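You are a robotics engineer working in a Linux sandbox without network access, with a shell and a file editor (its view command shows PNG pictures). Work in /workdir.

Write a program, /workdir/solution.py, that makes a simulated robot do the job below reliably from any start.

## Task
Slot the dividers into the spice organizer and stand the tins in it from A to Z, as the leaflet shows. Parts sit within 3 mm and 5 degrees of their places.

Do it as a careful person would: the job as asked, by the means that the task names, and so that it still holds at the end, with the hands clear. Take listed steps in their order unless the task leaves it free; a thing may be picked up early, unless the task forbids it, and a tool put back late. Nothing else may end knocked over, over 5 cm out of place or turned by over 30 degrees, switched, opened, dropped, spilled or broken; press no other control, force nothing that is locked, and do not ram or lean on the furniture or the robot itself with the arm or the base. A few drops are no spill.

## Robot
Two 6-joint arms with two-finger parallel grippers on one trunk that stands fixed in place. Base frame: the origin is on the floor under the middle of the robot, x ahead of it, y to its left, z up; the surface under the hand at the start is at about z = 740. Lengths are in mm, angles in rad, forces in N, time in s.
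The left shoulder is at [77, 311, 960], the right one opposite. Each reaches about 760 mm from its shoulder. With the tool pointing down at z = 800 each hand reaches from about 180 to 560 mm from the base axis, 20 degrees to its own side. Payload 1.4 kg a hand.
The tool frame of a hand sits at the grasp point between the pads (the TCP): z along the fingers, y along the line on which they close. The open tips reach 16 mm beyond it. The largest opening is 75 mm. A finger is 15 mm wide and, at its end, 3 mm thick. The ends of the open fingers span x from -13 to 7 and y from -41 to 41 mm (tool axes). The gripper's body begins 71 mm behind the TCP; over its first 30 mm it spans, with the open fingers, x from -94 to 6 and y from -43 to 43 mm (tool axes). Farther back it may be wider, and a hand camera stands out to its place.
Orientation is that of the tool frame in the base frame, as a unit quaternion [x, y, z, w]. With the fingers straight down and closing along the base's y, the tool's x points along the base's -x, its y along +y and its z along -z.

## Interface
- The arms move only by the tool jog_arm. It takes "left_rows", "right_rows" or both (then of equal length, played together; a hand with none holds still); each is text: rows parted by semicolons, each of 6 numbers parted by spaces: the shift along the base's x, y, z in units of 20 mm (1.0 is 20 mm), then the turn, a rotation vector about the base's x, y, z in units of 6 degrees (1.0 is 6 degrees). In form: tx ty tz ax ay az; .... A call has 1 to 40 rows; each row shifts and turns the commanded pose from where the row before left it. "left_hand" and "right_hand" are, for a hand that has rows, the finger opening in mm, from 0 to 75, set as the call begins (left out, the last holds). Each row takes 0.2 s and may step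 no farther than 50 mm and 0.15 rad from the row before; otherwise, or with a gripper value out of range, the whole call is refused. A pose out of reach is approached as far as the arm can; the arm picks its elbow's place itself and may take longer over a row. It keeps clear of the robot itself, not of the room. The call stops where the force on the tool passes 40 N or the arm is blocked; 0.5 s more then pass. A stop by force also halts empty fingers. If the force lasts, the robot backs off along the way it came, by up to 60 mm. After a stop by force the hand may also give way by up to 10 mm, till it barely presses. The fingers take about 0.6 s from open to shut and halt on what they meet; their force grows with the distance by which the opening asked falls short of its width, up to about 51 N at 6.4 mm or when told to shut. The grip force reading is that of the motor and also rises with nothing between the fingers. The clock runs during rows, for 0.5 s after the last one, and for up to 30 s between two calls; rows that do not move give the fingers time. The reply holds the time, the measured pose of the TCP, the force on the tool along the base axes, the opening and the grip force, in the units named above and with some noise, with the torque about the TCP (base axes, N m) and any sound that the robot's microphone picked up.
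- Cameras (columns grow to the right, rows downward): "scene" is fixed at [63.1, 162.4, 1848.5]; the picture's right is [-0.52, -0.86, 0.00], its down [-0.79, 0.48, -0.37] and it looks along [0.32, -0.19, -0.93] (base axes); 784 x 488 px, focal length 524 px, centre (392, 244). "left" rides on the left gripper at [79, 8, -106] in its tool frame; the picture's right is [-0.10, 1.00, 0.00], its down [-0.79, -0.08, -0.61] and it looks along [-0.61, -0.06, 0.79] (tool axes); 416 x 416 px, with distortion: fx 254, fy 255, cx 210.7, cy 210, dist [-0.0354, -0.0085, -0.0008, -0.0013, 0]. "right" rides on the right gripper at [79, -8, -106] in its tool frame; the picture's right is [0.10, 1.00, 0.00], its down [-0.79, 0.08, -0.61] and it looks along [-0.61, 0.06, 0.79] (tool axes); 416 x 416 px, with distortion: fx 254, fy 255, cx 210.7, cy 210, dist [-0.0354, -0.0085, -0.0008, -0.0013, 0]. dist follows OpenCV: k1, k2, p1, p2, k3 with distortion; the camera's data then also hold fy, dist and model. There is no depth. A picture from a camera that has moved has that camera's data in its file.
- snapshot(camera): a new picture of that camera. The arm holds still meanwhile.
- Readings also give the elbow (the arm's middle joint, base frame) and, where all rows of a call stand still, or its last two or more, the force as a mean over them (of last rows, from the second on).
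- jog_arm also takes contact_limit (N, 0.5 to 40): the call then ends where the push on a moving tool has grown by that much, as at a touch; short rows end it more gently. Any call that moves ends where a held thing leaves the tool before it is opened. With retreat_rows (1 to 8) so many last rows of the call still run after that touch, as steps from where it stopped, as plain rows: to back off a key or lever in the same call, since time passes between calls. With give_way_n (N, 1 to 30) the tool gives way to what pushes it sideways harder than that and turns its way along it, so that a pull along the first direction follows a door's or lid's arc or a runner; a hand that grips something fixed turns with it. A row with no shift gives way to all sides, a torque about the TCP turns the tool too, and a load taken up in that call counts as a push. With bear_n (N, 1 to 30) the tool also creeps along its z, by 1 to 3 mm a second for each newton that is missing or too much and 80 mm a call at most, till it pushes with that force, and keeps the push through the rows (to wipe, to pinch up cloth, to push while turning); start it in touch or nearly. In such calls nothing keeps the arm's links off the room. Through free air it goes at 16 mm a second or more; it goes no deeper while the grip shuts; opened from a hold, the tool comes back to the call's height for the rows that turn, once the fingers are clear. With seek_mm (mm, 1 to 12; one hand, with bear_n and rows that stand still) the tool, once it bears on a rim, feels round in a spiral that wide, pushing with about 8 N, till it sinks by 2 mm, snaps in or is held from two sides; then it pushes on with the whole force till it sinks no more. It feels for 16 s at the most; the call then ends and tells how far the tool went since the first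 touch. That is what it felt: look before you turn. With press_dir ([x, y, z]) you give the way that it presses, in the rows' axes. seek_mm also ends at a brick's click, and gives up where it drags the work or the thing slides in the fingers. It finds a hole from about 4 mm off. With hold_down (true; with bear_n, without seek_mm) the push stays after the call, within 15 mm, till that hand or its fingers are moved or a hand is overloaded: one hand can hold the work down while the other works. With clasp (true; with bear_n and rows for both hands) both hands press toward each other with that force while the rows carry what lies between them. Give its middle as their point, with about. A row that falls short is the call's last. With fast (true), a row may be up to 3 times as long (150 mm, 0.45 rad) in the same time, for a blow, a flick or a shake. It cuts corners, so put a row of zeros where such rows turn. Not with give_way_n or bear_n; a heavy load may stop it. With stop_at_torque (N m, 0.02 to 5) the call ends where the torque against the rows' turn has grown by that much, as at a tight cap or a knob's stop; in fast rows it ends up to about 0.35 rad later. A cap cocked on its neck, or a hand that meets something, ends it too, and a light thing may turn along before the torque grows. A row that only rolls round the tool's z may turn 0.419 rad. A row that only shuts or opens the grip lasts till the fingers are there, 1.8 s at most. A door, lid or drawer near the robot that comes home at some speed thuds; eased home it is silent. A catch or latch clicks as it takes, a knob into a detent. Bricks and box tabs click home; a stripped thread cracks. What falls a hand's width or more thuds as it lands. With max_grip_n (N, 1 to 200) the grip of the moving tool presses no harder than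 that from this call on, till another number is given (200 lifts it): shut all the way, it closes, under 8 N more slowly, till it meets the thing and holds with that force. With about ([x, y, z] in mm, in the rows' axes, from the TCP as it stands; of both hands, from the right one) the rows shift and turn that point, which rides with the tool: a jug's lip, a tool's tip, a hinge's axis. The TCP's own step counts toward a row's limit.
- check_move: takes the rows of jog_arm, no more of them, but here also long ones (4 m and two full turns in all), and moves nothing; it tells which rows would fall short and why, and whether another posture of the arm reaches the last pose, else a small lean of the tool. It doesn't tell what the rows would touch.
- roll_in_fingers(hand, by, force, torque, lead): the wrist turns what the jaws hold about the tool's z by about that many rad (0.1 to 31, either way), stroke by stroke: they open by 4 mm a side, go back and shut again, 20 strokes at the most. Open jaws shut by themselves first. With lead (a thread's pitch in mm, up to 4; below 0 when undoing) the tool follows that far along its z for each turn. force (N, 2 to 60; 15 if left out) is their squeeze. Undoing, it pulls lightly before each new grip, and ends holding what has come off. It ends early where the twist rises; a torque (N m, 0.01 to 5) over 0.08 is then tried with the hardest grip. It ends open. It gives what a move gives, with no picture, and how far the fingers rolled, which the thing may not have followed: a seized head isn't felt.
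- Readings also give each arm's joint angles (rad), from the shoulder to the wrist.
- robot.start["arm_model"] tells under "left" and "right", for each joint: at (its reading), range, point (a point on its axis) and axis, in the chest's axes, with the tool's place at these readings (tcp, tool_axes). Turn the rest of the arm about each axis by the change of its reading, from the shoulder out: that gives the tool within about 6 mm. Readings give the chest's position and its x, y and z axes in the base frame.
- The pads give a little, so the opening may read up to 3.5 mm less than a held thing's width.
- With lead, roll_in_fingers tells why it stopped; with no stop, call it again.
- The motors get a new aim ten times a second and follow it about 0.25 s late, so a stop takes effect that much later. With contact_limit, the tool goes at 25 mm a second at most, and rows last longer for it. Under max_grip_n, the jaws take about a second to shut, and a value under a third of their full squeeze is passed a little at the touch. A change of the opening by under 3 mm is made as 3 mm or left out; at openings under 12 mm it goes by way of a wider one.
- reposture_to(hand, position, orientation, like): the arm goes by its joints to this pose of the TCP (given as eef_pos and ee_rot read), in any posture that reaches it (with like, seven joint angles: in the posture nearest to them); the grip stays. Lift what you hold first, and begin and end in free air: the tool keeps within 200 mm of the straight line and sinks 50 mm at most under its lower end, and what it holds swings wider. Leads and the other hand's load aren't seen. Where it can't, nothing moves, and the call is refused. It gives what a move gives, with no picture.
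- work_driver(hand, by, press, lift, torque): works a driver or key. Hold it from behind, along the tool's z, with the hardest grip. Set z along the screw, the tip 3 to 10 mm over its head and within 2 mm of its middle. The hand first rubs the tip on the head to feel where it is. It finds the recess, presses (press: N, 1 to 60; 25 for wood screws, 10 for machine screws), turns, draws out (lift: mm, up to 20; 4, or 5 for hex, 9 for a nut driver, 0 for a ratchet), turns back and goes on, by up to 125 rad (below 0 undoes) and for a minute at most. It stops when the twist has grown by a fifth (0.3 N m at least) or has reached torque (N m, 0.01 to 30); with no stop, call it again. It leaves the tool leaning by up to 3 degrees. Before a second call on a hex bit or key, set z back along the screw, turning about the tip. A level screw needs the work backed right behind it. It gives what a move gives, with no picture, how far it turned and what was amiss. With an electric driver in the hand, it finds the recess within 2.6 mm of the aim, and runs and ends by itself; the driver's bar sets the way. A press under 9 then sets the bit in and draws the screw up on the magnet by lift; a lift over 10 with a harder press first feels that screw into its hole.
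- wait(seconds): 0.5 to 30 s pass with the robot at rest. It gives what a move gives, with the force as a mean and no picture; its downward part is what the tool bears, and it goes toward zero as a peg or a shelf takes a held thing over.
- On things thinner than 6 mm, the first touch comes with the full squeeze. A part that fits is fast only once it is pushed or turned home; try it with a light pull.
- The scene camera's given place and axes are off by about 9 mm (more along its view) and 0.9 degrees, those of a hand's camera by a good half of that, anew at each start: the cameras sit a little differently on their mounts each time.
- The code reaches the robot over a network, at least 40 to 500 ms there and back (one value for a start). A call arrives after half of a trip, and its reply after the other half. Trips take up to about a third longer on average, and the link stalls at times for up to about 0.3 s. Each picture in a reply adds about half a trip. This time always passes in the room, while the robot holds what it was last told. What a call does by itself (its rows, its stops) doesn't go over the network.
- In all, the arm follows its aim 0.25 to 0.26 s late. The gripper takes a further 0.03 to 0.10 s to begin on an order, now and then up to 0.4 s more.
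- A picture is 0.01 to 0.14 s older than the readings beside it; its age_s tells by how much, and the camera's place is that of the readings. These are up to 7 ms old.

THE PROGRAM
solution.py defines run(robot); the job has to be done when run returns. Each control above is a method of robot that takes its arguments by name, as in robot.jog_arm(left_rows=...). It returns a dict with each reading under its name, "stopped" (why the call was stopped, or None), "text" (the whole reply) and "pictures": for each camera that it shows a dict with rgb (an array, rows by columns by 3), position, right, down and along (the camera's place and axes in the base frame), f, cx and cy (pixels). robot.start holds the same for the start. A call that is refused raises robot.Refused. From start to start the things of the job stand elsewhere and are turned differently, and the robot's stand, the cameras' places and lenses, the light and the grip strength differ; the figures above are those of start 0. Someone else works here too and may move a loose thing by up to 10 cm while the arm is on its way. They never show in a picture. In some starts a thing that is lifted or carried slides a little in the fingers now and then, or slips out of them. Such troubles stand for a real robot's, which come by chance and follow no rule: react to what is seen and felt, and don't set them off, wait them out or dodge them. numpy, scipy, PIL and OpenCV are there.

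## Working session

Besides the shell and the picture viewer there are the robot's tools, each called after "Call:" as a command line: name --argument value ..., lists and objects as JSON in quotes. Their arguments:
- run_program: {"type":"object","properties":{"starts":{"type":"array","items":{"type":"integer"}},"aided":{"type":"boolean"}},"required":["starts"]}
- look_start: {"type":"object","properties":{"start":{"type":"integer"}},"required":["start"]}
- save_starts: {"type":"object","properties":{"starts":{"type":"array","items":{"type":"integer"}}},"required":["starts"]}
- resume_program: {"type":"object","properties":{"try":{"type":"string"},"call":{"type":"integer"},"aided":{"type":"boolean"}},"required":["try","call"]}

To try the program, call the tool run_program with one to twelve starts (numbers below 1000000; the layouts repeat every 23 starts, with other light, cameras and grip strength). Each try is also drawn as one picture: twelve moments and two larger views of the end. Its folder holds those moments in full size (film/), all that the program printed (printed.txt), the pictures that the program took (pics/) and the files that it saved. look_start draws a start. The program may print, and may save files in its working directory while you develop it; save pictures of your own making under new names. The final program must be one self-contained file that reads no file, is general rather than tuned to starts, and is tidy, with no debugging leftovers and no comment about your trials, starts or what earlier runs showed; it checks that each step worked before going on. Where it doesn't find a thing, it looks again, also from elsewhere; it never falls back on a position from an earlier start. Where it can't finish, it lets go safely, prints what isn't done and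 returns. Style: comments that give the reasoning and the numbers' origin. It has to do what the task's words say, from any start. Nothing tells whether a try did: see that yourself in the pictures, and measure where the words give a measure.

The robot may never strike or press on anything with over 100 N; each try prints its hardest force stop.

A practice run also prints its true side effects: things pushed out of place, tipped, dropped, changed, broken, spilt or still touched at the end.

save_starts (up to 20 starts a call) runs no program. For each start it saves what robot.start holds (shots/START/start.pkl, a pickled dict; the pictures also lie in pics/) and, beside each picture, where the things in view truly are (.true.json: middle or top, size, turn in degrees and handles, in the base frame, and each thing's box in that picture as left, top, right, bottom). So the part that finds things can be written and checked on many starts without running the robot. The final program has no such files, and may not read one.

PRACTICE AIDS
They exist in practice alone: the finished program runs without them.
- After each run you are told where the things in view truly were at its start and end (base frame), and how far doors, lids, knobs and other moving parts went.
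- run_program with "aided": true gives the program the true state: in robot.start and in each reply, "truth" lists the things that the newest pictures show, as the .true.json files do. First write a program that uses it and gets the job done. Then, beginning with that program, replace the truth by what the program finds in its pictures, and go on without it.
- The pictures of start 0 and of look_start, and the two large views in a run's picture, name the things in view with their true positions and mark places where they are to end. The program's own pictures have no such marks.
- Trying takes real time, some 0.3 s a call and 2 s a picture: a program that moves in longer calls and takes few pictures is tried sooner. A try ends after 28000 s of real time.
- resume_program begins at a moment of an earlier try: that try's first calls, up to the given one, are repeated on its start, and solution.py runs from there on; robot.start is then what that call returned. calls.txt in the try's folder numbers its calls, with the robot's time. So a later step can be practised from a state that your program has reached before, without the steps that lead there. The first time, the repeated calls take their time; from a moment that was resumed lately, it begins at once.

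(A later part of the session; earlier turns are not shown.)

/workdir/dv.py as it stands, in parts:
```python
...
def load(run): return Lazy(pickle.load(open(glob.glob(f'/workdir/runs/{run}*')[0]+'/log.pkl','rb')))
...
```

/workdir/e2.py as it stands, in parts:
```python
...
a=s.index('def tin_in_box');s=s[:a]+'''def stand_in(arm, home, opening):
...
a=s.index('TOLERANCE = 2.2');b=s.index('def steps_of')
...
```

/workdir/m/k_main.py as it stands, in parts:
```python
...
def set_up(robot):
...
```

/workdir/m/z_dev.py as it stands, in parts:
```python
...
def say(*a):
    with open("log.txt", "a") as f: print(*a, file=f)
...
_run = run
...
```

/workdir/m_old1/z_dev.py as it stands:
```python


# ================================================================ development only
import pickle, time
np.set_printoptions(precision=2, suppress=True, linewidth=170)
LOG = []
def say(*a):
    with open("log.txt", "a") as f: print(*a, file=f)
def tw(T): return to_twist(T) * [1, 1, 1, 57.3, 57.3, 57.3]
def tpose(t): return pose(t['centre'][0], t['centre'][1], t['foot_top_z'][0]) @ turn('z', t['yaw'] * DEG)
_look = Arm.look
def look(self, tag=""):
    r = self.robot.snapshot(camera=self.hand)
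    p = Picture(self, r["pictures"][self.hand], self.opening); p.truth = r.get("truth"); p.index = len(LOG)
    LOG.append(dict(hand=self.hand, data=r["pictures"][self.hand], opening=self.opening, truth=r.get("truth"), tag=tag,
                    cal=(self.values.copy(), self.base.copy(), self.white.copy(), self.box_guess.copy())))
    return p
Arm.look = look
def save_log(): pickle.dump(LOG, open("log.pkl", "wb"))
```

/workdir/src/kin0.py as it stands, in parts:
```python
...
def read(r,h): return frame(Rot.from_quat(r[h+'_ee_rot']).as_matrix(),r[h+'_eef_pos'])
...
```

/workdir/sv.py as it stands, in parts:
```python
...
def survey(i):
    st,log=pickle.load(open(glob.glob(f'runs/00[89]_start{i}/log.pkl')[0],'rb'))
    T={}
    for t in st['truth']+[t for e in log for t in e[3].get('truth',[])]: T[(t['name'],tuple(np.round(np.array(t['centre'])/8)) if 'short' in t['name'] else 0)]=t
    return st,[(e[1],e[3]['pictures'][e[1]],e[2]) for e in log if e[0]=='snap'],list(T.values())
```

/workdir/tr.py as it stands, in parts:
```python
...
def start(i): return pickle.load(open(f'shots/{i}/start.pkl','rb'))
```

View /workdir/runs/064_start186/film.png

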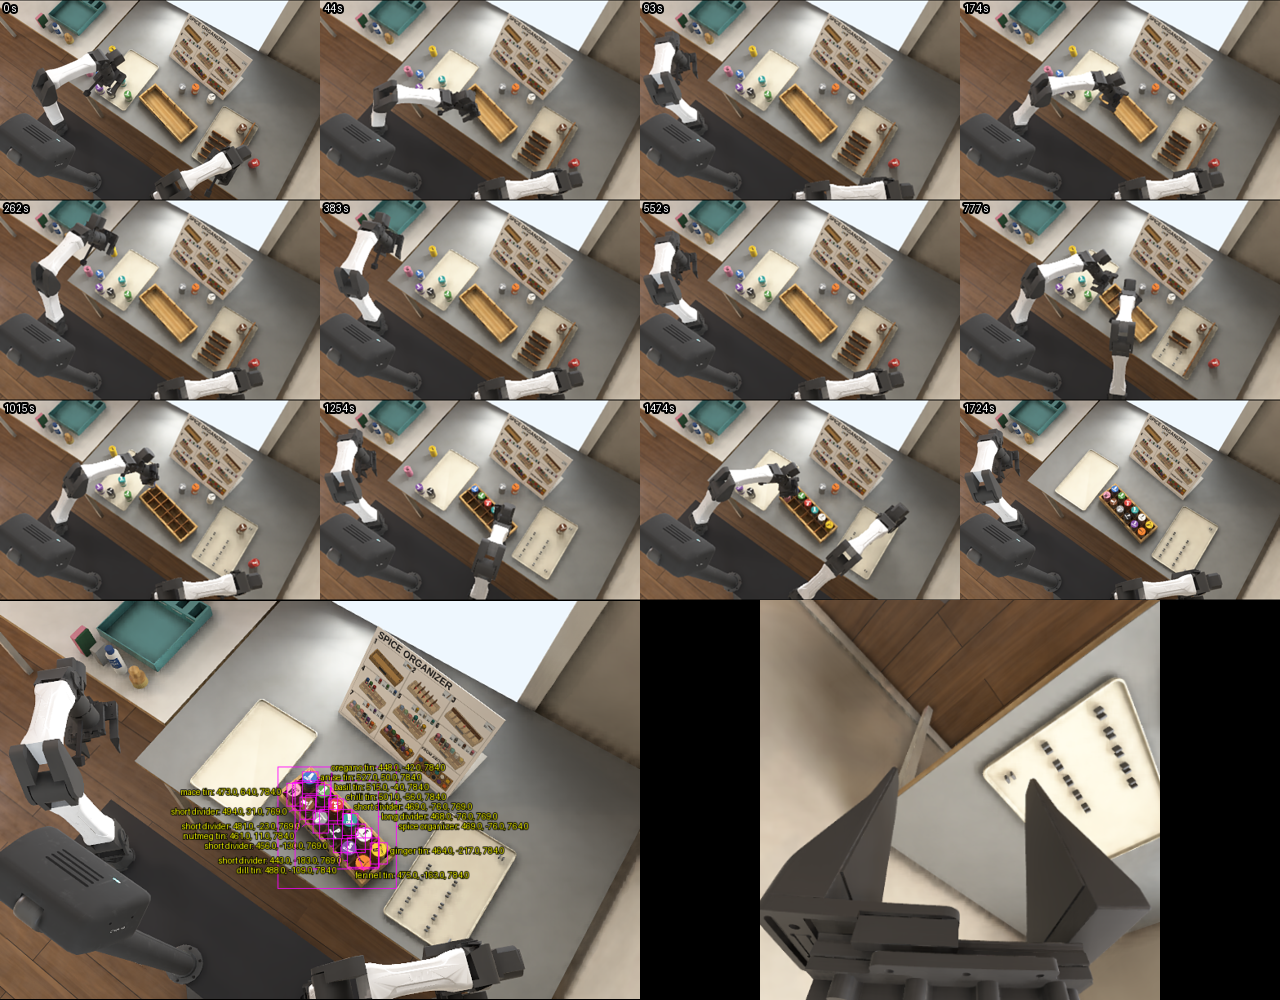

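```bash
cd /workdir && cat m/z_dev.py; cat mk.sh; tail -45 runs/064_start184/calls.txt; cat m/d_calib.py
```

```text
# ================================================================ development only
import pickle, time, sys
np.set_printoptions(precision=2, suppress=True, linewidth=170)
LOG = []
Arm.force = property(lambda self: np.array(self.reply[self.hand + '_force']))
def say(*a):
    with open("log.txt", "a") as f: print(*a, file=f)
def tw(T): return to_twist(T) * [1, 1, 1, 57.3, 57.3, 57.3]
def tpose(t): return pose(t['centre'][0], t['centre'][1], t['foot_top_z'][0]) @ turn('z', t['yaw'] * DEG)
def look(self, tag=""):
    r = self.robot.snapshot(camera=self.hand); f = sys._getframe(1); tag = f.f_code.co_name + "<" + f.f_back.f_code.co_name
    p = Picture(self, r["pictures"][self.hand], self.opening)
    if self.part is not None: p.cover_part(self.part.shape, p.tool @ self.held)
    p.truth = r.get("truth"); p.index = len(LOG); b = self.bench
    LOG.append(dict(hand=self.hand, data=r["pictures"][self.hand], opening=self.opening, truth=r.get("truth"), tag=tag, held=self.held, part=self.part and b.parts.index(self.part), box=b.box, leaflet=b.leaflet,
                    parts=[(q.pose, q.lost, q.home) for q in b.parts], cal=(self.values.copy(), self.base.copy(), self.white.copy(), self.box_guess.copy())))
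    return p
Arm.look = look
def save_log(): pickle.dump(LOG, open("log.pkl", "wb")); pickle.dump(CALLS, open("calls.pkl", "wb"))
_play = Arm.play
CALLS = []
def play(self, path, rest=2, opening=None, touching=False, **options):
    want = forward(self.hand, path[-1]) if len(path) and np.isfinite(path).all() else self.command
    try: out = _play(self, path, rest, opening, touching, **options)
    except Trouble as e:
        say('!! at call', self.robot.n, 'z', self.tool[:3, 3], e, '|', self.reply['stopped'], '|', [l for l in self.reply['text'].splitlines() if 'sound' in l or 'thud' in l]); raise
    if out: say('!! stop', self.robot.n, out[:150])
    CALLS.append((self.hand, want, self.reading, self.force, self.reply[self.hand + "_moment"], touching, rest))
    lag = self.reading[:3, 3] - want[:3, 3]; ang = np.linalg.norm(to_twist(inverse(want) @ self.reading)[3:]) / DEG
    text = " | ".join(l for l in self.reply["text"].splitlines() if not l.startswith(("clock", "left_", "right_", "chest", "truth", "left joints", "right joints")))
    f = sys._getframe(1)
    while f.f_code.co_name in ("slide", "grip", "settle"): f = f.f_back
    with open("moves.txt", "a") as o: print(f"#{self.robot.n} {self.reply['clock']:.0f}", self.hand[0], f.f_code.co_name, len(path), "T" if touching else "", "lag", lag.round(1), round(ang, 1), "F", self.force, "w", self.opening, out or "", text[:300], file=o)
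    return out
Arm.play = play
class Counting:
    def __init__(self, robot): self._r, self.n, self.start, self.Refused = robot, 0, robot.start, robot.Refused
    def __getattr__(self, name):
        f = getattr(self._r, name)
        def call(**kw):
            self.n += 1
            return f(**kw)
        return call
def checkpoint(arms, note=""):
    a = arms[0]; bench = a.bench
    st = dict(arms=[{k: getattr(x, k) for k in ("values", "covariance", "base", "white", "box_guess", "command", "held")} | dict(part=bench.parts.index(x.part) if x.part else None) for x in arms],
              box=bench.box, leaflet=bench.leaflet, bare=bench.bare, parts=[(p.pose, p.lost, p.home) for p in bench.parts], done=[p.done for p in bench.parts])
    pickle.dump(st, open(f"cp{a.robot.n}.pkl", "wb")); say("CHECKPOINT", a.robot.n, note, 'pic', len(LOG), 't', round(max(x.reply['clock'] for x in arms)))
def restore(robot, file):
    st = pickle.load(open(file, "rb")); arms, bench = set_up(robot); bench.box, bench.leaflet, bench.bare = st["box"], st["leaflet"], st["bare"]
    for p, v in zip(bench.parts, st["parts"]): p.pose, p.lost, p.home = v
    for k, p in enumerate(bench.parts): p.done = st["done"][k] if "done" in st else p.home is not None
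    for x, d in zip(arms, st["arms"]):
        d = dict(d); k = d.pop("part"); x.__dict__.update(d); x.part = None if k is None else bench.parts[k]
    return arms, bench
_run = run
def run(robot):
    try: main(Counting(robot))
    except Trouble as e: say('TROUBLE FINAL', e)
    finally: save_log()
def main(robot): _run(robot)
#!/bin/bash
# mk.sh extra.py : development build
cd /workdir; cat m/[a-y]_*.py m/z_dev.py "$@" > solution.py
649 1380.1 s jog_arm
650 1380.1 s snapshot
651 1381.2 s jog_arm
652 1383.0 s jog_arm
653 1383.1 s snapshot
654 1385.0 s jog_arm
655 1386.8 s jog_arm
656 1388.2 s jog_arm
657 1390.0 s jog_arm
658 1391.8 s jog_arm
659 1391.9 s snapshot
660 1396.0 s jog_arm
661 1396.0 s snapshot
662 1397.2 s jog_arm
663 1399.0 s jog_arm
664 1400.4 s jog_arm
665 1400.5 s snapshot
666 1402.4 s jog_arm
667 1404.3 s jog_arm
668 1405.7 s jog_arm
669 1407.1 s jog_arm
670 1408.7 s jog_arm
671 1410.5 s jog_arm
672 1410.6 s snapshot
673 1417.0 s jog_arm
674 1417.1 s snapshot
675 1418.3 s jog_arm
676 1420.1 s jog_arm
677 1420.2 s snapshot
678 1422.5 s jog_arm
679 1424.1 s jog_arm
680 1425.9 s jog_arm
681 1427.7 s jog_arm
682 1427.8 s snapshot
683 1434.4 s jog_arm
684 1443.1 s jog_arm
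685 1443.2 s snapshot
686 1446.7 s jog_arm
687 1446.7 s snapshot
688 1452.0 s jog_arm
689 1452.1 s snapshot
690 1460.0 s jog_arm
691 1463.0 s jog_arm
692 1463.1 s snapshot
693 1469.7 s jog_arm


# ---------------------------------------------------------------- calibration of an arm

class Calibration:
    """Where the tool and its camera truly are for given joint readings.

    The unknowns: an offset of each joint, the sag of four joints under load, the camera's seat on
    its mount, the arm's height over the table, and the organizer's place (x, y, heading).
    """
    OFFSETS, SAG, SEAT, HEIGHT, BOX = slice(0, 6), slice(6, 10), slice(10, 16), 16, slice(17, 20)
    PRIOR = np.r_[np.array([1, 1, 1, 3, 3, 3]) * DEG, np.array([0.15, 0.15, 0.6, 0.6]) * DEG,
                  3, 3, 6, np.full(3, 0.5 * DEG), 5, 40, 40, 8 * DEG]
    JOINT_PLAY = 0.08 * DEG      # what the model leaves unexplained from one pose to the next

    def __init__(self, hand):
        self.hand = hand
        self.forget()

    def forget(self):
        self.values, self.covariance = np.zeros(len(self.PRIOR)), np.diag(self.PRIOR ** 2)
        self.base = np.eye(4)            # lines this arm's world up with the other arm's
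        self.white = np.ones(3)
        self.finger_fit, self.box_guess, self.box_fits = None, np.eye(4), {}

    @property
    def mount(self):
        return nominal_mount(self.hand) @ from_twist(self.values[self.SEAT])

    @property
    def root(self):
        return self.base @ pose(z=self.values[self.HEIGHT])

    @property
    def box(self):
        x, y, heading = self.values[self.BOX]
        return self.base @ self.box_guess @ pose(x, y) @ turn("z", heading)

    def joint_errors(self, joints):
        torques = gravity_torques(joint_frames(self.hand, joints))
        return self.values[self.OFFSETS] + np.r_[0, self.values[self.SAG], 0] * torques

    def tool_at(self, joints):
        return self.root @ forward(self.hand, joints + self.joint_errors(joints))

    def joints_for(self, tool):
        """The joint readings at which the tool truly has this pose (or stack of poses)."""
        true = joints_for(self.hand, inverse(self.root) @ tool)
        if true.ndim > 1:        # near enough for a check of reach
            return true - self.values[self.OFFSETS]
        return true - self.joint_errors(true - self.joint_errors(true))

    def sensitivity(self, joints, thing):
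        """How the unknowns, and single joints, shift the camera against a thing, as twists in the thing's frame."""
        frames = joint_frames(self.hand, joints + self.joint_errors(joints))
        seen = inverse(thing) @ self.root
        by_joint = np.transpose([adjoint(seen @ at)[:, 3 + "xyz".index(axis)] for at, axis in zip(frames, JOINT_AXES)])
        by_seat = adjoint(seen @ frames[-1] @ WRIST_TO_TOOL @ self.mount)
        by_box = -np.eye(6)[:, [0, 1, 5]]
        return np.c_[by_joint, (by_joint * gravity_torques(frames))[:, 1:5], by_seat, np.eye(6)[:, 2], by_box], by_joint

    def box_spread(self, joints):
        """How far the organizer may appear from where it is expected, in the form that fit_edges takes."""
        slopes, _ = self.sensitivity(joints, self.box)
        return np.linalg.cholesky(slopes @ self.covariance @ slopes.T + spread_of(1.5, 0.4) ** 2)

    def solve(self):
        """Robust least squares over the fit of the fingers and all fits of the organizer."""
        for _ in range(6):
            terms = []
            if self.finger_fit is not None:
                slopes = np.zeros((6, len(self.values)))
                slopes[:, self.SEAT] = adjoint(self.mount)
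                terms.append((to_twist(self.mount @ self.finger_fit.pose), slopes, self.finger_fit,
                              spread_of(0.3, 0.2) ** 2))
            for picture, fit in self.box_fits.items():
                slopes, by_joint = self.sensitivity(picture.joints, self.box)
                error = to_twist(inverse(self.box) @ self.tool_at(picture.joints) @ self.mount @ fit.pose)
                terms.append((error, slopes, fit, by_joint @ by_joint.T * self.JOINT_PLAY ** 2))
            normal, pull = np.diag(self.PRIOR ** -2.0), -self.values / self.PRIOR ** 2
            for error, slopes, fit, floor in terms:
                noise = np.linalg.inv(fit.information + np.linalg.inv(spread_of(50, 20) ** 2)) + floor
                doubt = error @ np.linalg.solve(noise + slopes @ self.covariance @ slopes.T, error)
                weight = np.linalg.inv(noise) / max(1, doubt / 25)
                normal += slopes.T @ weight @ slopes
                pull -= slopes.T @ weight @ error
            self.covariance = np.linalg.inv(normal)
            self.values = self.values + self.covariance @ pull

    def learn_white(self, pictures):
        """The table is grey and fills most of the work area, so its median colour gives the cast."""
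        x, y = np.meshgrid(np.arange(250, 800, 10), np.arange(-650, 450, 10))
        colours = []
        for picture in pictures:
            pixels = picture.pixels_of(np.stack([x, y, np.full(x.shape, TABLE_Z)], -1))
            colours.append(picture.sample(pixels, picture.raw)[picture.shows(pixels)])
        ratios = colour_ratios(np.vstack(colours))
        cast = np.median(ratios, 0)
        for width in (0.2, 0.12, 0.08):
            cast = np.median(ratios[np.linalg.norm(ratios - cast, axis=1) < width], 0)
        self.white = np.exp([-cast[0], 0, cast[1]])

    def learn_fingers(self, pictures):
        """In the mean of several pictures only the fingers stay sharp; they show the camera's seat."""
        mean = copy(pictures[0])
        mean.rgb, mean.covered = np.mean([p.develop().rgb for p in pictures], 0), np.zeros_like(mean.covered)
        guess = inverse(nominal_mount(self.hand))
        spread = adjoint(inverse(guess)) @ np.diag(self.PRIOR[self.SEAT])
        fit = fit_edges(mean, guess, FingerShape(mean.opening), spread, search=True)
        if fit.share > 0.4:
            self.finger_fit = fit
            self.solve()

    def fit_box(self, picture, search):
        spread = self.box_spread(picture.joints) if search else spread_of(0.4, 0.1)
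        return fit_edges(picture, inverse(picture.develop().camera) @ self.box, EMPTY_BOX, spread, search,
                         reaches=(10, 6, 4, 3, 2, 2) if search else (3, 2))

    def learn_box(self, close, distant):
        """Learn from pictures of the empty organizer. Returns the share of its edges that each close one confirms.

        A single picture may fit a wrong pose well and mislead the others. So each close one gets its turn
        to come first, and each picture is fitted once more against what the others say.
        """
        prior, outcomes = (self.values, self.covariance), []
        for first in range(len(close)):
            (self.values, self.covariance), self.box_fits = prior, {}
            for picture in 2 * (close[first:] + close[:first] + distant):
                if self.box_fits.pop(picture, None):
                    self.solve()
                fit = self.fit_box(picture, search=True)
                if fit.support > 90 and fit.share > 0.33:
                    self.box_fits[picture] = fit
                    self.solve()
            outcomes.append(([self.fit_box(picture, search=False).share for picture in close], self.values, self.covariance))
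            say('  cal', first, np.round(outcomes[-1][0], 2), len(self.box_fits), self.values[:6] / DEG)
            if min(outcomes[-1][0]) > 0.42:
                break
        shares, self.values, self.covariance = max(outcomes, key=lambda outcome: sum(outcome[0]))
        return np.array(shares)
```

View /workdir/runs/064_start184/film.png

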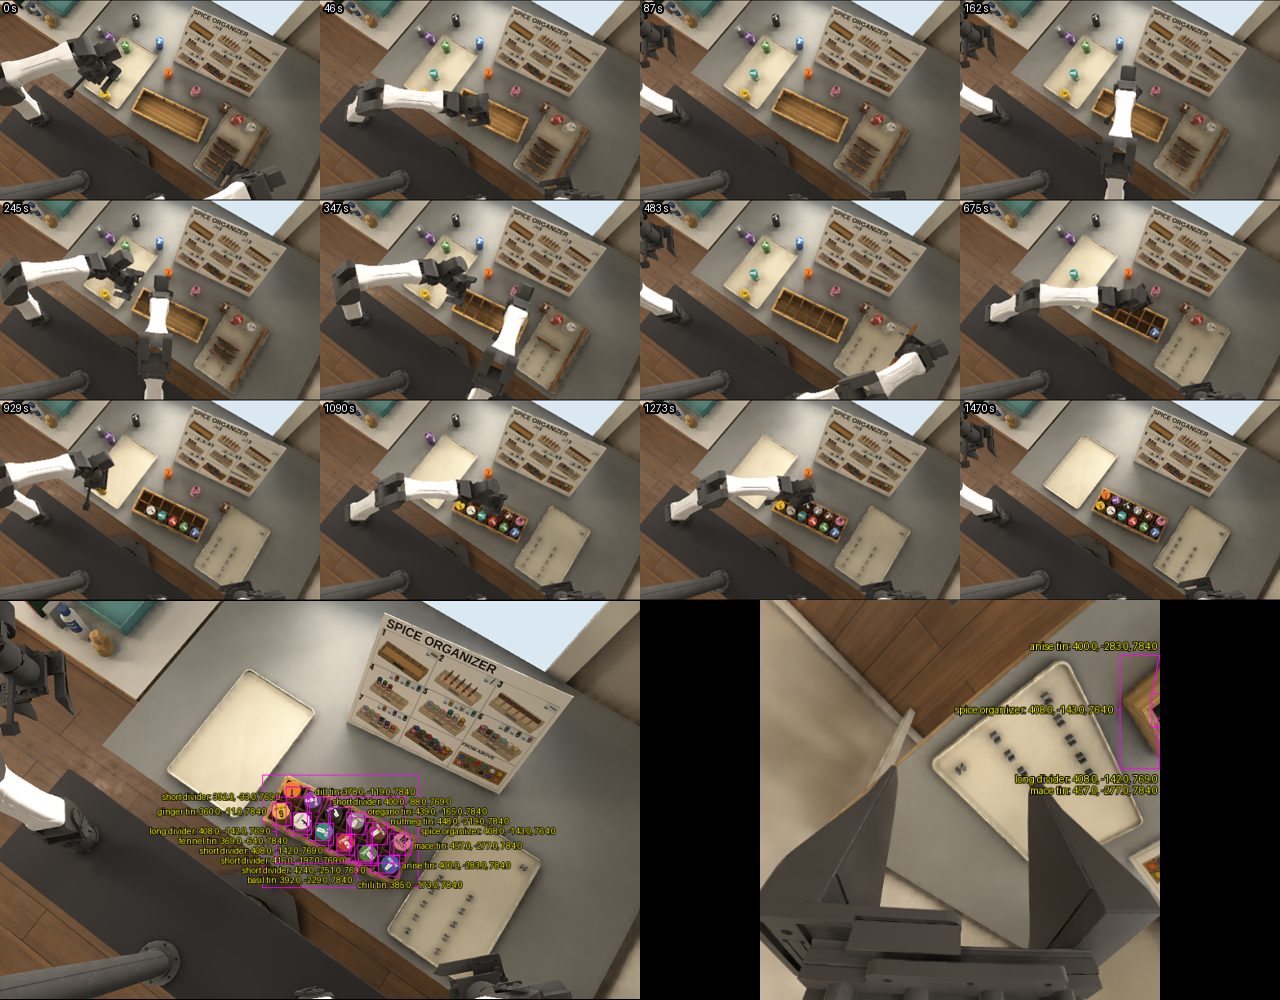

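```bash
cd /workdir && cat > x26.py <<'E'
def main(robot):
    org = [t for t in robot.start["truth"] if "organizer" in t["name"]] if isinstance(robot.start.get("truth"), list) else []
    say(org)
    if org and abs(org[0]["centre"][0] - 469) < 5:
        arms, bench = set_up(robot)
        return survey(arms, bench)
    _run(robot)
E
python3 - <<'E'
import glob,json
f=sorted(glob.glob('/workdir/shots/*/pics/*scene*.true.json'))[:1]
print(f); print(open(f[0]).read()[:900])
E
./mk.sh x26.py
```

```text
['/workdir/shots/0/pics/000_scene.true.json']
{"time_s": 0.0, "things": [{"name": "spice organizer", "centre": [408.0, -143.0, 764.0], "size": [344.0, 124.0, 49.0], "yaw": 99.0, "tilt": 0, "foot_top_z": [740.0, 789.0], "box": [355, 171, 512, 308]}, {"name": "short divider", "centre": [307.0, -440.0, 764.0], "size": [113.0, 5.0, 40.0], "yaw": -90.0, "tilt": 0, "foot_top_z": [744.0, 784.0], "box": [546, 196, 592, 227]}, {"name": "short divider", "centre": [343.0, -440.0, 764.0], "size": [113.0, 5.0, 40.0], "yaw": -90.0, "tilt": 0, "foot_top_z": [744.0, 784.0], "box": [537, 183, 582, 215]}, {"name": "short divider", "centre": [379.0, -440.0, 764.0], "size": [113.0, 5.0, 40.0], "yaw": -90.0, "tilt": 0, "foot_top_z": [744.0, 784.0], "box": [527, 172, 572, 203]}, {"name": "short divider", "centre": [415.0, -440.0, 764.0], "size": [113.0, 5.0, 40.0], "yaw": -90.0, "tilt": 0, "foot_top_z": [744.0, 784.0], "box": [518, 160, 563, 191]}, {"nam
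```

Call:
run_program --starts '[184,186]' --aided true

```text
start 184: the program ran to its end; ended at 1706 s after 664 calls; force stops 0; side effects: none; picture: runs/065_start184/film.png
truly, at the start (base frame, mm): spice organizer middle [408.0, -143.0, 764.0], turned 99.0 degrees; short divider middle [307.0, -440.0, 764.0], turned -90.0 degrees; short divider middle [343.0, -440.0, 764.0], turned -90.0 degrees; short divider middle [379.0, -440.0, 764.0], turned -90.0 degrees; short divider middle [415.0, -440.0, 764.0], turned -90.0 degrees; short divider middle [451.0, -440.0, 764.0], turned -90.0 degrees; long divider middle [449.0, -548.0, 764.0], turned 0.0 degrees; anise tin middle [682.0, 105.0, 775.0], turned 100.0 degrees; basil tin middle [567.0, 232.0, 779.0], turned -173.0 degrees; chili tin middle [563.0, -414.0, 779.0], turned 144.0 degrees; dill tin middle [417.0, 188.0, 779.0], turned 39.0 degrees; fennel tin middle [564.0, -478.0, 779.0], turned -171.0 degrees; ginger tin middle [312.0, 164.0, 779.0], turned -142.0 degrees; mace tin middle [572.0, -181.0, 775.0], turned -56.0 degrees; nutmeg tin middle [584.0, -336.0, 775.0], turned 97.0 degrees; oregano tin middle [566.0, 397.0, 775.0], turned 159.0 degrees
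truly, at the end (base frame, mm): spice organizer middle [408.0, -143.0, 764.0], turned 99.0 degrees; short divider middle [392.0, -34.0, 769.0], turned 8.0 degrees; short divider middle [400.0, -88.0, 769.0], turned 9.0 degrees; short divider middle [408.0, -142.0, 769.0], turned 8.0 degrees; short divider middle [417.0, -197.0, 769.0], turned 9.0 degrees; short divider middle [425.0, -251.0, 769.0], turned 9.0 degrees; long divider middle [408.0, -142.0, 769.0], turned 99.0 degrees; anise tin middle [402.0, -284.0, 784.0], turned 83.0 degrees; basil tin middle [393.0, -227.0, 784.0], turned 166.0 degrees; chili tin middle [386.0, -173.0, 784.0], turned 106.0 degrees; dill tin middle [378.0, -120.0, 784.0], turned 17.0 degrees; fennel tin middle [368.0, -64.0, 784.0], turned 176.0 degrees; ginger tin middle [360.0, -12.0, 784.0], turned -164.0 degrees; mace tin middle [456.0, -274.0, 784.0], turned -100.0 degrees; nutmeg tin middle [447.0, -219.0, 784.0], turned 69.0 degrees; oregano tin middle [440.0, -165.0, 784.0], turned 87.0 degrees
the chili tin slipped out of the fingers
the sumac tin slipped out of the fingers
All dividers and tins are in. The ginger tin is farthest from its place, by 1.7 mm.

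start 186: the program ran to its end; ended at 127 s after 54 calls; force stops 0; side effects: none; picture: runs/065_start186/film.png
truly, at the start (base frame, mm): spice organizer middle [469.0, -76.0, 764.0], turned -103.0 degrees; short divider middle [376.0, -389.0, 764.0], turned -90.0 degrees; short divider middle [412.0, -389.0, 764.0], turned -90.0 degrees; short divider middle [448.0, -389.0, 764.0], turned -90.0 degrees; short divider middle [484.0, -388.0, 764.0], turned -90.0 degrees; short divider middle [520.0, -388.0, 764.0], turned -90.0 degrees; long divider middle [519.0, -496.0, 764.0], turned 0.0 degrees; anise tin middle [431.0, 370.0, 775.0], turned -12.0 degrees; basil tin middle [419.0, 157.0, 779.0], turned -71.0 degrees; chili tin middle [491.0, -591.0, 775.0], turned 47.0 degrees; dill tin middle [472.0, 240.0, 779.0], turned -38.0 degrees; fennel tin middle [669.0, -230.0, 775.0], turned -123.0 degrees; ginger tin middle [598.0, 412.0, 775.0], turned 162.0 degrees; mace tin middle [411.0, 445.0, 775.0], turned 162.0 degrees; nutmeg tin middle [613.0, -452.0, 779.0], turned -41.0 degrees; oregano tin middle [630.0, -65.0, 775.0], turned 89.0 degrees
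truly, at the end (base frame, mm): spice organizer middle [469.0, -76.0, 764.0], turned -103.0 degrees; short divider middle [376.0, -389.0, 764.0], turned -90.0 degrees; short divider middle [412.0, -389.0, 764.0], turned -90.0 degrees; short divider middle [448.0, -389.0, 764.0], turned -90.0 degrees; short divider middle [484.0, -388.0, 764.0], turned -90.0 degrees; short divider middle [520.0, -388.0, 764.0], turned -90.0 degrees; long divider middle [519.0, -496.0, 764.0], turned 0.0 degrees; anise tin middle [431.0, 370.0, 775.0], turned -12.0 degrees; basil tin middle [419.0, 157.0, 779.0], turned -71.0 degrees; chili tin middle [491.0, -591.0, 775.0], turned 47.0 degrees; dill tin middle [472.0, 240.0, 779.0], turned -38.0 degrees; fennel tin middle [669.0, -230.0, 775.0], turned -123.0 degrees; ginger tin middle [598.0, 412.0, 775.0], turned 162.0 degrees; mace tin middle [411.0, 445.0, 775.0], turned 162.0 degrees; nutmeg tin middle [613.0, -452.0, 779.0], turned -41.0 degrees; oregano tin middle [630.0, -65.0, 775.0], turned 89.0 degrees
```

```bash
cd /workdir; cp final_v3.py solution.py; ls -la runs/065_start184 | head -50; grep -n "cal\|CAL\|LINEUP\|TROUBLE" runs/065_start186/log.txt | cut -c1-200; grep -n "INSPECT\|RESULT\|CAL\|LINEUP" runs/065_start184/log.txt | cut -c1-220; nproc; uptime
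```

```text
total 121960
drwxr-xr-x   4 agent agent      4096 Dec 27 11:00 .
drwxr-xr-x 149 agent agent      4096 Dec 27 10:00 ..
-rw-r--r--   1 agent agent    187240 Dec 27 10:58 calls.pkl
-rw-r--r--   1 agent agent     13604 Jan  1  1970 calls.txt
-rw-r--r--   1 agent agent   1172805 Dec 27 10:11 cp116.pkl
-rw-r--r--   1 agent agent   1172964 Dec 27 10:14 cp147.pkl
-rw-r--r--   1 agent agent   1173123 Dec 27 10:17 cp178.pkl
-rw-r--r--   1 agent agent   1173282 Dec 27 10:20 cp209.pkl
-rw-r--r--   1 agent agent   1173441 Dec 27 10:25 cp242.pkl
-rw-r--r--   1 agent agent   1173817 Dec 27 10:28 cp266.pkl
-rw-r--r--   1 agent agent   1173980 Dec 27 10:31 cp317.pkl
-rw-r--r--   1 agent agent   1174143 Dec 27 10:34 cp351.pkl
-rw-r--r--   1 agent agent   1174306 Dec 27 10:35 cp372.pkl
-rw-r--r--   1 agent agent   1174469 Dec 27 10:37 cp392.pkl
-rw-r--r--   1 agent agent   1174632 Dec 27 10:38 cp410.pkl
-rw-r--r--   1 agent agent   1174795 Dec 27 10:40 cp439.pkl
-rw-r--r--   1 agent agent   1174958 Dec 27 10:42 cp469.pkl
-rw-r--r--   1 agent agent   1175121 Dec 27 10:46 cp526.pkl
-rw-r--r--   1 agent agent   1172328 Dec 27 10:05 cp54.pkl
-rw-r--r--   1 agent agent   1175284 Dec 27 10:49 cp562.pkl
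-rw-r--r--   1 agent agent   1175447 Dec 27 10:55 cp631.pkl
-rw-r--r--   1 agent agent   1175610 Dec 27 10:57 cp653.pkl
-rw-r--r--   1 agent agent   1172646 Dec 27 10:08 cp85.pkl
drwxr-xr-x   2 agent agent      4096 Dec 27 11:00 film
-rw-r--r--   1 agent agent   1586611 Jan  1  1970 film.png
-rw-r--r--   1 agent agent 100484269 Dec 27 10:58 log.pkl
-rw-r--r--   1 agent agent     28720 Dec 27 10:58 log.txt
-rw-r--r--   1 agent agent     33376 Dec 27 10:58 moves.txt
drwxr-xr-x   2 agent agent     20480 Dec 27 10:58 pics
-rw-r--r--   1 agent agent       166 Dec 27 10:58 printed.txt
-rw-r--r--   1 agent agent    150491 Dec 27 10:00 solution.py
2:  cal 0 [0.51 0.52 0.45 0.42 0.44] 8 [-0.03 -0.49  0.01 -3.59 -0.65  0.22]
3:  cal 1 [0.51 0.52 0.45 0.42 0.44] 8 [-0.03 -0.49  0.01 -3.59 -0.65  0.22]
4:CAL left [0.52 0.47 0.42 0.44 0.51 0.39 0.43 0.54] [-0.03 -0.49  0.01 -3.59 -0.65  0.22] 3.3
5:  cal 0 [0.2  0.3  0.63 0.43 0.61] 6 [ 0.04 -1.09 -0.26  2.76 -0.05 -0.42]
6:  cal 1 [0.2  0.3  0.63 0.43 0.61] 6 [ 0.04 -1.09 -0.26  2.76 -0.05 -0.42]
7:  cal 2 [0.1  0.23 0.63 0.43 0.61] 5 [ 0.03 -0.14 -0.38  2.66  0.31 -0.01]
8:  cal 3 [0.1  0.23 0.63 0.43 0.61] 5 [ 0.03 -0.15 -0.38  2.66  0.32 -0.01]
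9:  cal 4 [0.1  0.23 0.63 0.43 0.61] 5 [ 0.03 -0.15 -0.38  2.66  0.33 -0.01]
10:TROUBLE FINAL the right hand's pictures of the organizer do not agree
7:CAL left [0.42 0.65 0.61 0.61 0.53 0.51 0.47 0.48] [-0.05 -1.02  0.34 -0.9   2.09 -0.49] 0.7
9:CAL right [0.53 0.43 0.53 0.53 0.58 0.5  0.51 0.59 0.56] [ 0.04 -1.91  0.64 -2.33 -0.82 -0.32] 1.2
10:LINEUP [-0.39 -8.2   0.  ] -0.49436904394588266
89:RESULT short divider 0 True
122:RESULT short divider 0 True
155:RESULT short divider 0 True
188:RESULT short divider 0 True
221:RESULT short divider 0 True
254:RESULT long divider 0 True
269:RESULT anise tin 0 [-1.39 -0.51]
284:RESULT basil tin 0 [-0.88  1.89]
289:RESULT basil tin 1 [-1.72  0.22]
294:RESULT basil tin 2 [0.86 0.14]
316:RESULT chili tin 0 [ 0.85 -0.64]
331:RESULT dill tin 0 [-1.22 -0.53]
346:RESULT fennel tin 0 [0.66 0.75]
360:RESULT ginger tin 0 [-1.24  0.67]
374:RESULT mace tin 0 [-1.26  0.88]
379:RESULT mace tin 1 [ 0.16 -0.34]
393:RESULT nutmeg tin 0 [2.54 2.9 ]
398:RESULT nutmeg tin 1 [1.21 0.21]
413:RESULT oregano tin 0 [-2.17  0.61]
418:RESULT oregano tin 1 [-0.82 -1.44]
423:RESULT oregano tin 2 [1.56 1.4 ]
428:RESULT oregano tin 3 [0.21 0.2 ]
443:RESULT pepper tin 0 [-3.12  1.58]
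448:RESULT pepper tin 1 [-0.67 -0.24]
481:RESULT sumac tin 0 [-1.14 -0.3 ]
496:RESULT turmeric tin 0 [-0.18 -0.51]
530:INSPECT anise tin [-1.4  -0.71] was [-1.39 -0.51] 2 [[0.3, -0.1], [-0.0, 0.1]]
531:INSPECT basil tin [1.34 0.01] was [0.86 0.14] 2 [[1.6, 0.3], [-0.2, 0.1]]
532:INSPECT chili tin [ 0.16 -0.7 ] was [ 0.85 -0.64] 2 [[0.0, -0.0], [-0.1, 0.1]]
533:INSPECT dill tin [-1.01 -0.43] was [-1.22 -0.53] 3 [[0.2, 0.1], [-0.3, 0.1], [0.1, -0.0]]
534:INSPECT fennel tin [0.85 0.79] was [0.66 0.75] 2 [[0.1, 0.0], [-0.0, -0.0]]
535:INSPECT ginger tin [-1.38  0.99] was [-1.24  0.67] 2 [[0.4, 0.1], [-0.7, 0.2]]
536:INSPECT mace tin [1.51 0.7 ] was [ 0.16 -0.34] 1 [[-0.0, -0.0]]
537:INSPECT nutmeg tin [1.3  0.68] was [1.21 0.21] 2 [[1.1, 0.7], [-0.1, -0.2]]
538:INSPECT oregano tin [0.71 0.02] was [0.21 0.2 ] 4 [[0.2, 0.2], [-0.4, -0.2], [-0.2, -0.2], [0.4, 0.4]]
539:INSPECT pepper tin [0.05 0.45] was [-0.67 -0.24] 3 [[0.6, 1.0], [-0.5, -0.5], [-0.2, -0.5]]
540:INSPECT sumac tin [-1.01 -0.19] was [-1.14 -0.3 ] 3 [[0.1, -0.1], [-0.4, 0.4], [-0.0, -0.0]]
541:INSPECT turmeric tin [-0.13  0.03] was [-0.18 -0.51] 2 [[0.3, 0.3], [-0.4, 0.0]]
2
 11:01:10 up  1:09,  0 users,  load average: 0.66, 0.33, 0.22
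```

```bash
cd /workdir && python3 - <<'E'
import os,glob,time
for d in ('065_start184','065_start186'):
    F=sorted(glob.glob(f'runs/{d}/pics/*.png'),key=os.path.getmtime)
    t=[os.path.getmtime(f) for f in F]
    print(d,len(F),time.strftime('%X',time.gmtime(t[0])),time.strftime('%X',time.gmtime(t[-1])))
    print([(os.path.basename(f)[:3],round(b-a)) for f,a,b in zip(F[1:],t,t[1:])][:70])
E
cat > solution.py <<'E'
import time
def run(robot):
    for k in range(2):
        t=time.time(); robot.snapshot(camera="left"); print("pic", round(time.time()-t,1))
    for k in range(2):
        t=time.time(); robot.jog_arm(left_rows="; ".join(["0 0 0 0 0 0"]*15)); print("move 3.5 s", round(time.time()-t,1))
E
```

```text
065_start184 195 00:00:00 00:00:00
[('312', 0), ('014', 0), ('422', 0), ('281', 0), ('056', 0), ('158', 0), ('024', 0), ('359', 0), ('320', 0), ('618', 0), ('521', 0), ('193', 0), ('200', 0), ('266', 0), ('576', 0), ('636', 0), ('000', 0), ('231', 0), ('352', 0), ('497', 0), ('143', 0), ('462', 0), ('558', 0), ('097', 0), ('580', 0), ('653', 0), ('661', 0), ('000', 0), ('239', 0), ('226', 0), ('123', 0), ('103', 0), ('364', 0), ('655', 0), ('038', 0), ('190', 0), ('400', 0), ('440', 0), ('417', 0), ('206', 0), ('632', 0), ('578', 0), ('638', 0), ('698', 0), ('066', 0), ('406', 0), ('240', 0), ('262', 0), ('163', 0), ('443', 0), ('449', 0), ('215', 0), ('479', 0), ('547', 0), ('376', 0), ('029', 0), ('688', 0), ('128', 0), ('172', 0), ('059', 0), ('004', 0), ('061', 0), ('267', 0), ('011', 0), ('378', 0), ('309', 0), ('630', 0), ('053', 0), ('155', 0), ('339', 0)]
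065_start186 29 00:00:00 00:00:00
[('056', 0), ('024', 0), ('000', 0), ('000', 0), ('038', 0), ('066', 0), ('029', 0), ('059', 0), ('004', 0), ('061', 0), ('011', 0), ('053', 0), ('006', 0), ('000', 0), ('064', 0), ('034', 0), ('046', 0), ('048', 0), ('043', 0), ('019', 0), ('031', 0), ('009', 0), ('051', 0), ('041', 0), ('016', 0), ('021', 0), ('026', 0), ('069', 0)]
```

Call:
resume_program --try "064_start187" --call 1

```text
start 187: the program ran to its end; ended at 11 s after 4 calls; force stops 0; side effects: none; picture: runs/066_start187/film.png
truly, at the start (base frame, mm): spice organizer middle [541.0, -38.0, 764.0], turned -98.0 degrees; short divider middle [367.0, -325.0, 764.0], turned -92.0 degrees; short divider middle [403.0, -326.0, 764.0], turned -92.0 degrees; short divider middle [439.0, -327.0, 764.0], turned -92.0 degrees; short divider middle [475.0, -328.0, 764.0], turned -92.0 degrees; short divider middle [511.0, -329.0, 764.0], turned -92.0 degrees; long divider middle [506.0, -437.0, 764.0], turned -2.0 degrees; anise tin middle [645.0, 465.0, 775.0], turned 39.0 degrees; basil tin middle [358.0, -20.0, 775.0], turned 49.0 degrees; chili tin middle [691.0, -177.0, 775.0], turned -25.0 degrees; dill tin middle [512.0, 290.0, 779.0], turned -67.0 degrees; fennel tin middle [589.0, -309.0, 779.0], turned -4.0 degrees; ginger tin middle [392.0, 56.0, 775.0], turned 174.0 degrees; mace tin middle [591.0, 310.0, 779.0], turned -76.0 degrees; nutmeg tin middle [509.0, -549.0, 775.0], turned 87.0 degrees; oregano tin middle [403.0, 344.0, 779.0], turned 125.0 degrees
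truly, at the end (base frame, mm): spice organizer middle [541.0, -38.0, 764.0], turned -98.0 degrees; short divider middle [367.0, -325.0, 764.0], turned -92.0 degrees; short divider middle [403.0, -326.0, 764.0], turned -92.0 degrees; short divider middle [439.0, -327.0, 764.0], turned -92.0 degrees; short divider middle [475.0, -328.0, 764.0], turned -92.0 degrees; short divider middle [511.0, -329.0, 764.0], turned -92.0 degrees; long divider middle [506.0, -437.0, 764.0], turned -2.0 degrees; anise tin middle [645.0, 465.0, 775.0], turned 39.0 degrees; basil tin middle [358.0, -20.0, 775.0], turned 49.0 degrees; chili tin middle [691.0, -177.0, 775.0], turned -25.0 degrees; dill tin middle [512.0, 290.0, 779.0], turned -67.0 degrees; fennel tin middle [589.0, -309.0, 779.0], turned -4.0 degrees; ginger tin middle [392.0, 56.0, 775.0], turned 174.0 degrees; mace tin middle [591.0, 310.0, 779.0], turned -76.0 degrees; nutmeg tin middle [509.0, -549.0, 775.0], turned 87.0 degrees; oregano tin middle [403.0, 344.0, 779.0], turned 125.0 degrees
pic 1.3
pic 1.1
move 3.5 s 2.5
move 3.5 s 3.1
```

```bash
cd /workdir && cp final_v3.py solution.py
```

```text
(no output)
```

```bash
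cd /workdir && python3 - <<'E'
import os,glob,time,collections
R=collections.defaultdict(list)
for d in sorted(glob.glob('runs/0[4-6]*')):
    try: a,b=os.path.getmtime(d+'/solution.py'),os.path.getmtime(d+'/printed.txt'); n=len(open(d+'/calls.txt').readlines())
    except OSError: continue
    R[d[5:8]].append((a,b,n))
for k,v in R.items():
    if max(n for _,_,n in v)>500:
        t=min(a for a,_,_ in v); print(k,time.strftime('%X',time.gmtime(t)),[(round((a-t)/60),round((b-t)/60),n) for a,b,n in v])
E
python3 - <<'E'
import pickle,cv2,numpy as np
L=pickle.load(open('/workdir/runs/065_start186/log.pkl','rb'))
print([(i,l['hand'][0],l['tag']) for i,l in enumerate(L)][-7:])
A=np.hstack([l['data']['rgb'][...,::-1] for l in L[-5:-2]]);B=np.hstack([l['data']['rgb'][...,::-1] for l in L[-2:]+L[8:9]])
cv2.imwrite('/workdir/v/a.png',np.vstack([A,B]))
E
sed -n 1,402p m/c_vision.py | grep -n "def fit_edges" ; grep -n "def fit_edges" -A75 m/c_vision.py
```

```text
040 18:12:26 [(1, 24, 600), (0, 31, 717), (0, 28, 604), (0, 32, 738), (0, 27, 619), (0, 18, 349)]
044 19:32:17 [(1, 27, 575), (0, 27, 576), (0, 29, 579), (0, 27, 482), (0, 29, 555), (1, 31, 643)]
045 20:05:58 [(0, 27, 520), (0, 47, 878), (1, 27, 597), (1, 28, 643), (0, 27, 574), (0, 28, 627), (1, 52, 963)]
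046 21:05:21 [(0, 0, 906)]
047 21:26:59 [(0, 35, 611), (0, 36, 584), (0, 24, 443), (0, 33, 598)]
048 22:20:03 [(0, 11, 185), (0, 34, 562), (0, 11, 187)]
049 23:12:41 [(0, 80, 1283), (0, 66, 1084), (0, 74, 1175)]
050 00:46:37 [(0, 59, 1133)]
051 01:50:19 [(0, 4, 961)]
052 02:56:49 [(0, 33, 599), (0, 40, 690), (0, 35, 626), (0, 36, 621)]
053 03:52:00 [(0, 33, 632), (0, 109, 1397), (0, 30, 604), (1, 41, 674), (0, 34, 619)]
055 06:12:09 [(0, 21, 556), (0, 23, 599), (0, 22, 500), (0, 21, 536)]
056 06:37:37 [(0, 23, 573), (0, 26, 650), (0, 21, 516), (0, 27, 681), (0, 23, 576), (0, 22, 573)]
057 07:07:19 [(0, 28, 797), (0, 31, 643), (0, 21, 612), (0, 22, 594), (0, 22, 572)]
064 08:54:16 [(0, 21, 693), (0, 25, 813), (0, 21, 709), (0, 22, 667), (0, 21, 633)]
065 10:00:30 [(0, 58, 664), (0, 0, 54)]
[(19, 'r', 'calibrate<survey'), (20, 'r', 'calibrate<survey'), (21, 'r', 'view<calibrate'), (22, 'r', 'view<calibrate'), (23, 'r', 'view<calibrate'), (24, 'r', 'view<calibrate'), (25, 'r', 'view<calibrate')]
184:def fit_edges(picture, guess, shape, spread, search=False, reaches=(6, 4, 3, 2, 2)):
184:def fit_edges(picture, guess, shape, spread, search=False, reaches=(6, 4, 3, 2, 2)):
185-    """Lay a shape on the picture's edges. The columns of spread are the twists of one standard deviation."""
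186-    state = search_edges(picture, guess, shape, spread) if search else np.zeros(spread.shape[1])
187-    for reach in reaches:
188-        offsets, strength, motion = scan_edges(picture, guess @ from_twist(spread @ state), shape, reach)
189-        before, middle, after = strength[:, :-2], strength[:, 1:-1], strength[:, 2:]
190-        peaks = middle * ((middle > before) & (middle >= after))
191-        pick = np.arange(len(peaks)), (peaks * np.exp(-(offsets[1:-1] / reach) ** 2)).argmax(1)
192-        curve = np.minimum(before[pick] - 2 * middle[pick] + after[pick], -1e-6)
193-        found = offsets[1:-1][pick[1]] + np.clip(0.25 * (before[pick] - after[pick]) / curve, -0.5, 0.5)
194-        trust, slopes, step = np.minimum(peaks[pick], 1) ** 2, motion @ spread, np.zeros_like(state)
195-        for k in range(8):
196-            weights = trust / (1 + ((found - slopes @ step) / max(0.5 * reach * 0.75 ** k, 0.6)) ** 2) ** 2
197-            step = np.linalg.solve(slopes.T @ (slopes * weights[:, None]) + np.eye(len(state)),
198-                                   slopes.T @ (weights * found) - state)
199-        state = state + step
200-    return Fit(guess @ from_twist(spread @ state), motion.T @ (motion * weights[:, None]), weights.sum(),
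201-               weights.sum() / max(len(weights), 1))
202-
203-
204-def spread_of(shift, turn_degrees):
205-    return np.diag(np.r_[np.broadcast_to(shift, 3), np.broadcast_to(turn_degrees, 3) * DEG])
206-
207-
208-def colour_ratios(rgb):
209-    """log(red / green) and log(green / blue): they tell a colour whatever its shading."""
210-    logs = np.log(np.asarray(rgb, np.float32) + 6)
211-    return logs[..., :2] - logs[..., 1:]
212-
213-
214-# ---------------------------------------------------------------- the shapes that are fitted
215-
216-class FingerShape:
217-    """The outline of both fingers in the tool frame."""
218-
219-    def __init__(self, opening):
220-        lines = []
221-        for side in (1, -1):
222-            for outline, inward in ((FINGER_OUTER[:3], (0, -side, 0)), (FINGER_INNER, (0, side, 0)),
223-                                    (FINGER_TIP, (0, 0, -1))):
224-                corners = on_finger(outline, opening, side)
225-                lines += [(a, b, inward) for a, b in zip(corners, corners[1:])]
226-        self.samples = along_lines(lines, 2.8)
227-
228-    def edges(self, eye):
229-        return self.samples
230-
231-    @staticmethod
232-    def strength(profiles):
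233-        return np.maximum(-steps_in(profiles.mean(2)), 0) / brightness_of(profiles) / 0.2
234-
235-
236-class BoxShape:
237-    """The organizer's rim, grooves and foot; contents are blocks that may hide them."""
238-
239-    def __init__(self, contents=()):
240-        self.blocks, lines = [((*-BOX_HALF, BOX_FEET), (*BOX_HALF, BOX_FLOOR)), *contents], []
241-        for (low, high), axis in product(contents, (0, 1)):
242-            if high[axis] - low[axis] < 3 * DIVIDER_HALF:        # a divider: its upper edges count too
243-                inward = np.eye(3)[axis]
244-                start, across = np.r_[low[:2], high[2]], inward * (high - low)
245-                lines += [(start, high - across, inward), (start + across, high, -inward)]
246-        for axis, side in product((0, 1), (1, -1)):
247-            def at(along, out, z):
248-                return np.array([along, side * out, z] if axis else [side * out, along, z])
249-
250-            def block(a, b):
251-                return np.minimum(a, b), np.maximum(a, b)
252-
253-            outer, end = BOX_HALF[axis], BOX_HALF[1 - axis]
254-            back, inner = outer - BOX_WALL, outer - BOX_WALL - GROOVE_DEPTH
255-            self.blocks.append(block(at(-end, back, BOX_FEET), at(end, outer, BOX_RIM)))
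256-            lines += [(at(-end, outer, BOX_RIM), at(end, outer, BOX_RIM), at(0, -1, 0)),
257-                      (at(-end, outer, BOX_FEET), at(end, outer, BOX_FEET), (0, 0, 1))]
258-            grooves = GROOVES if axis else np.zeros(1)
259-            corner = end - BOX_WALL - GROOVE_DEPTH
```

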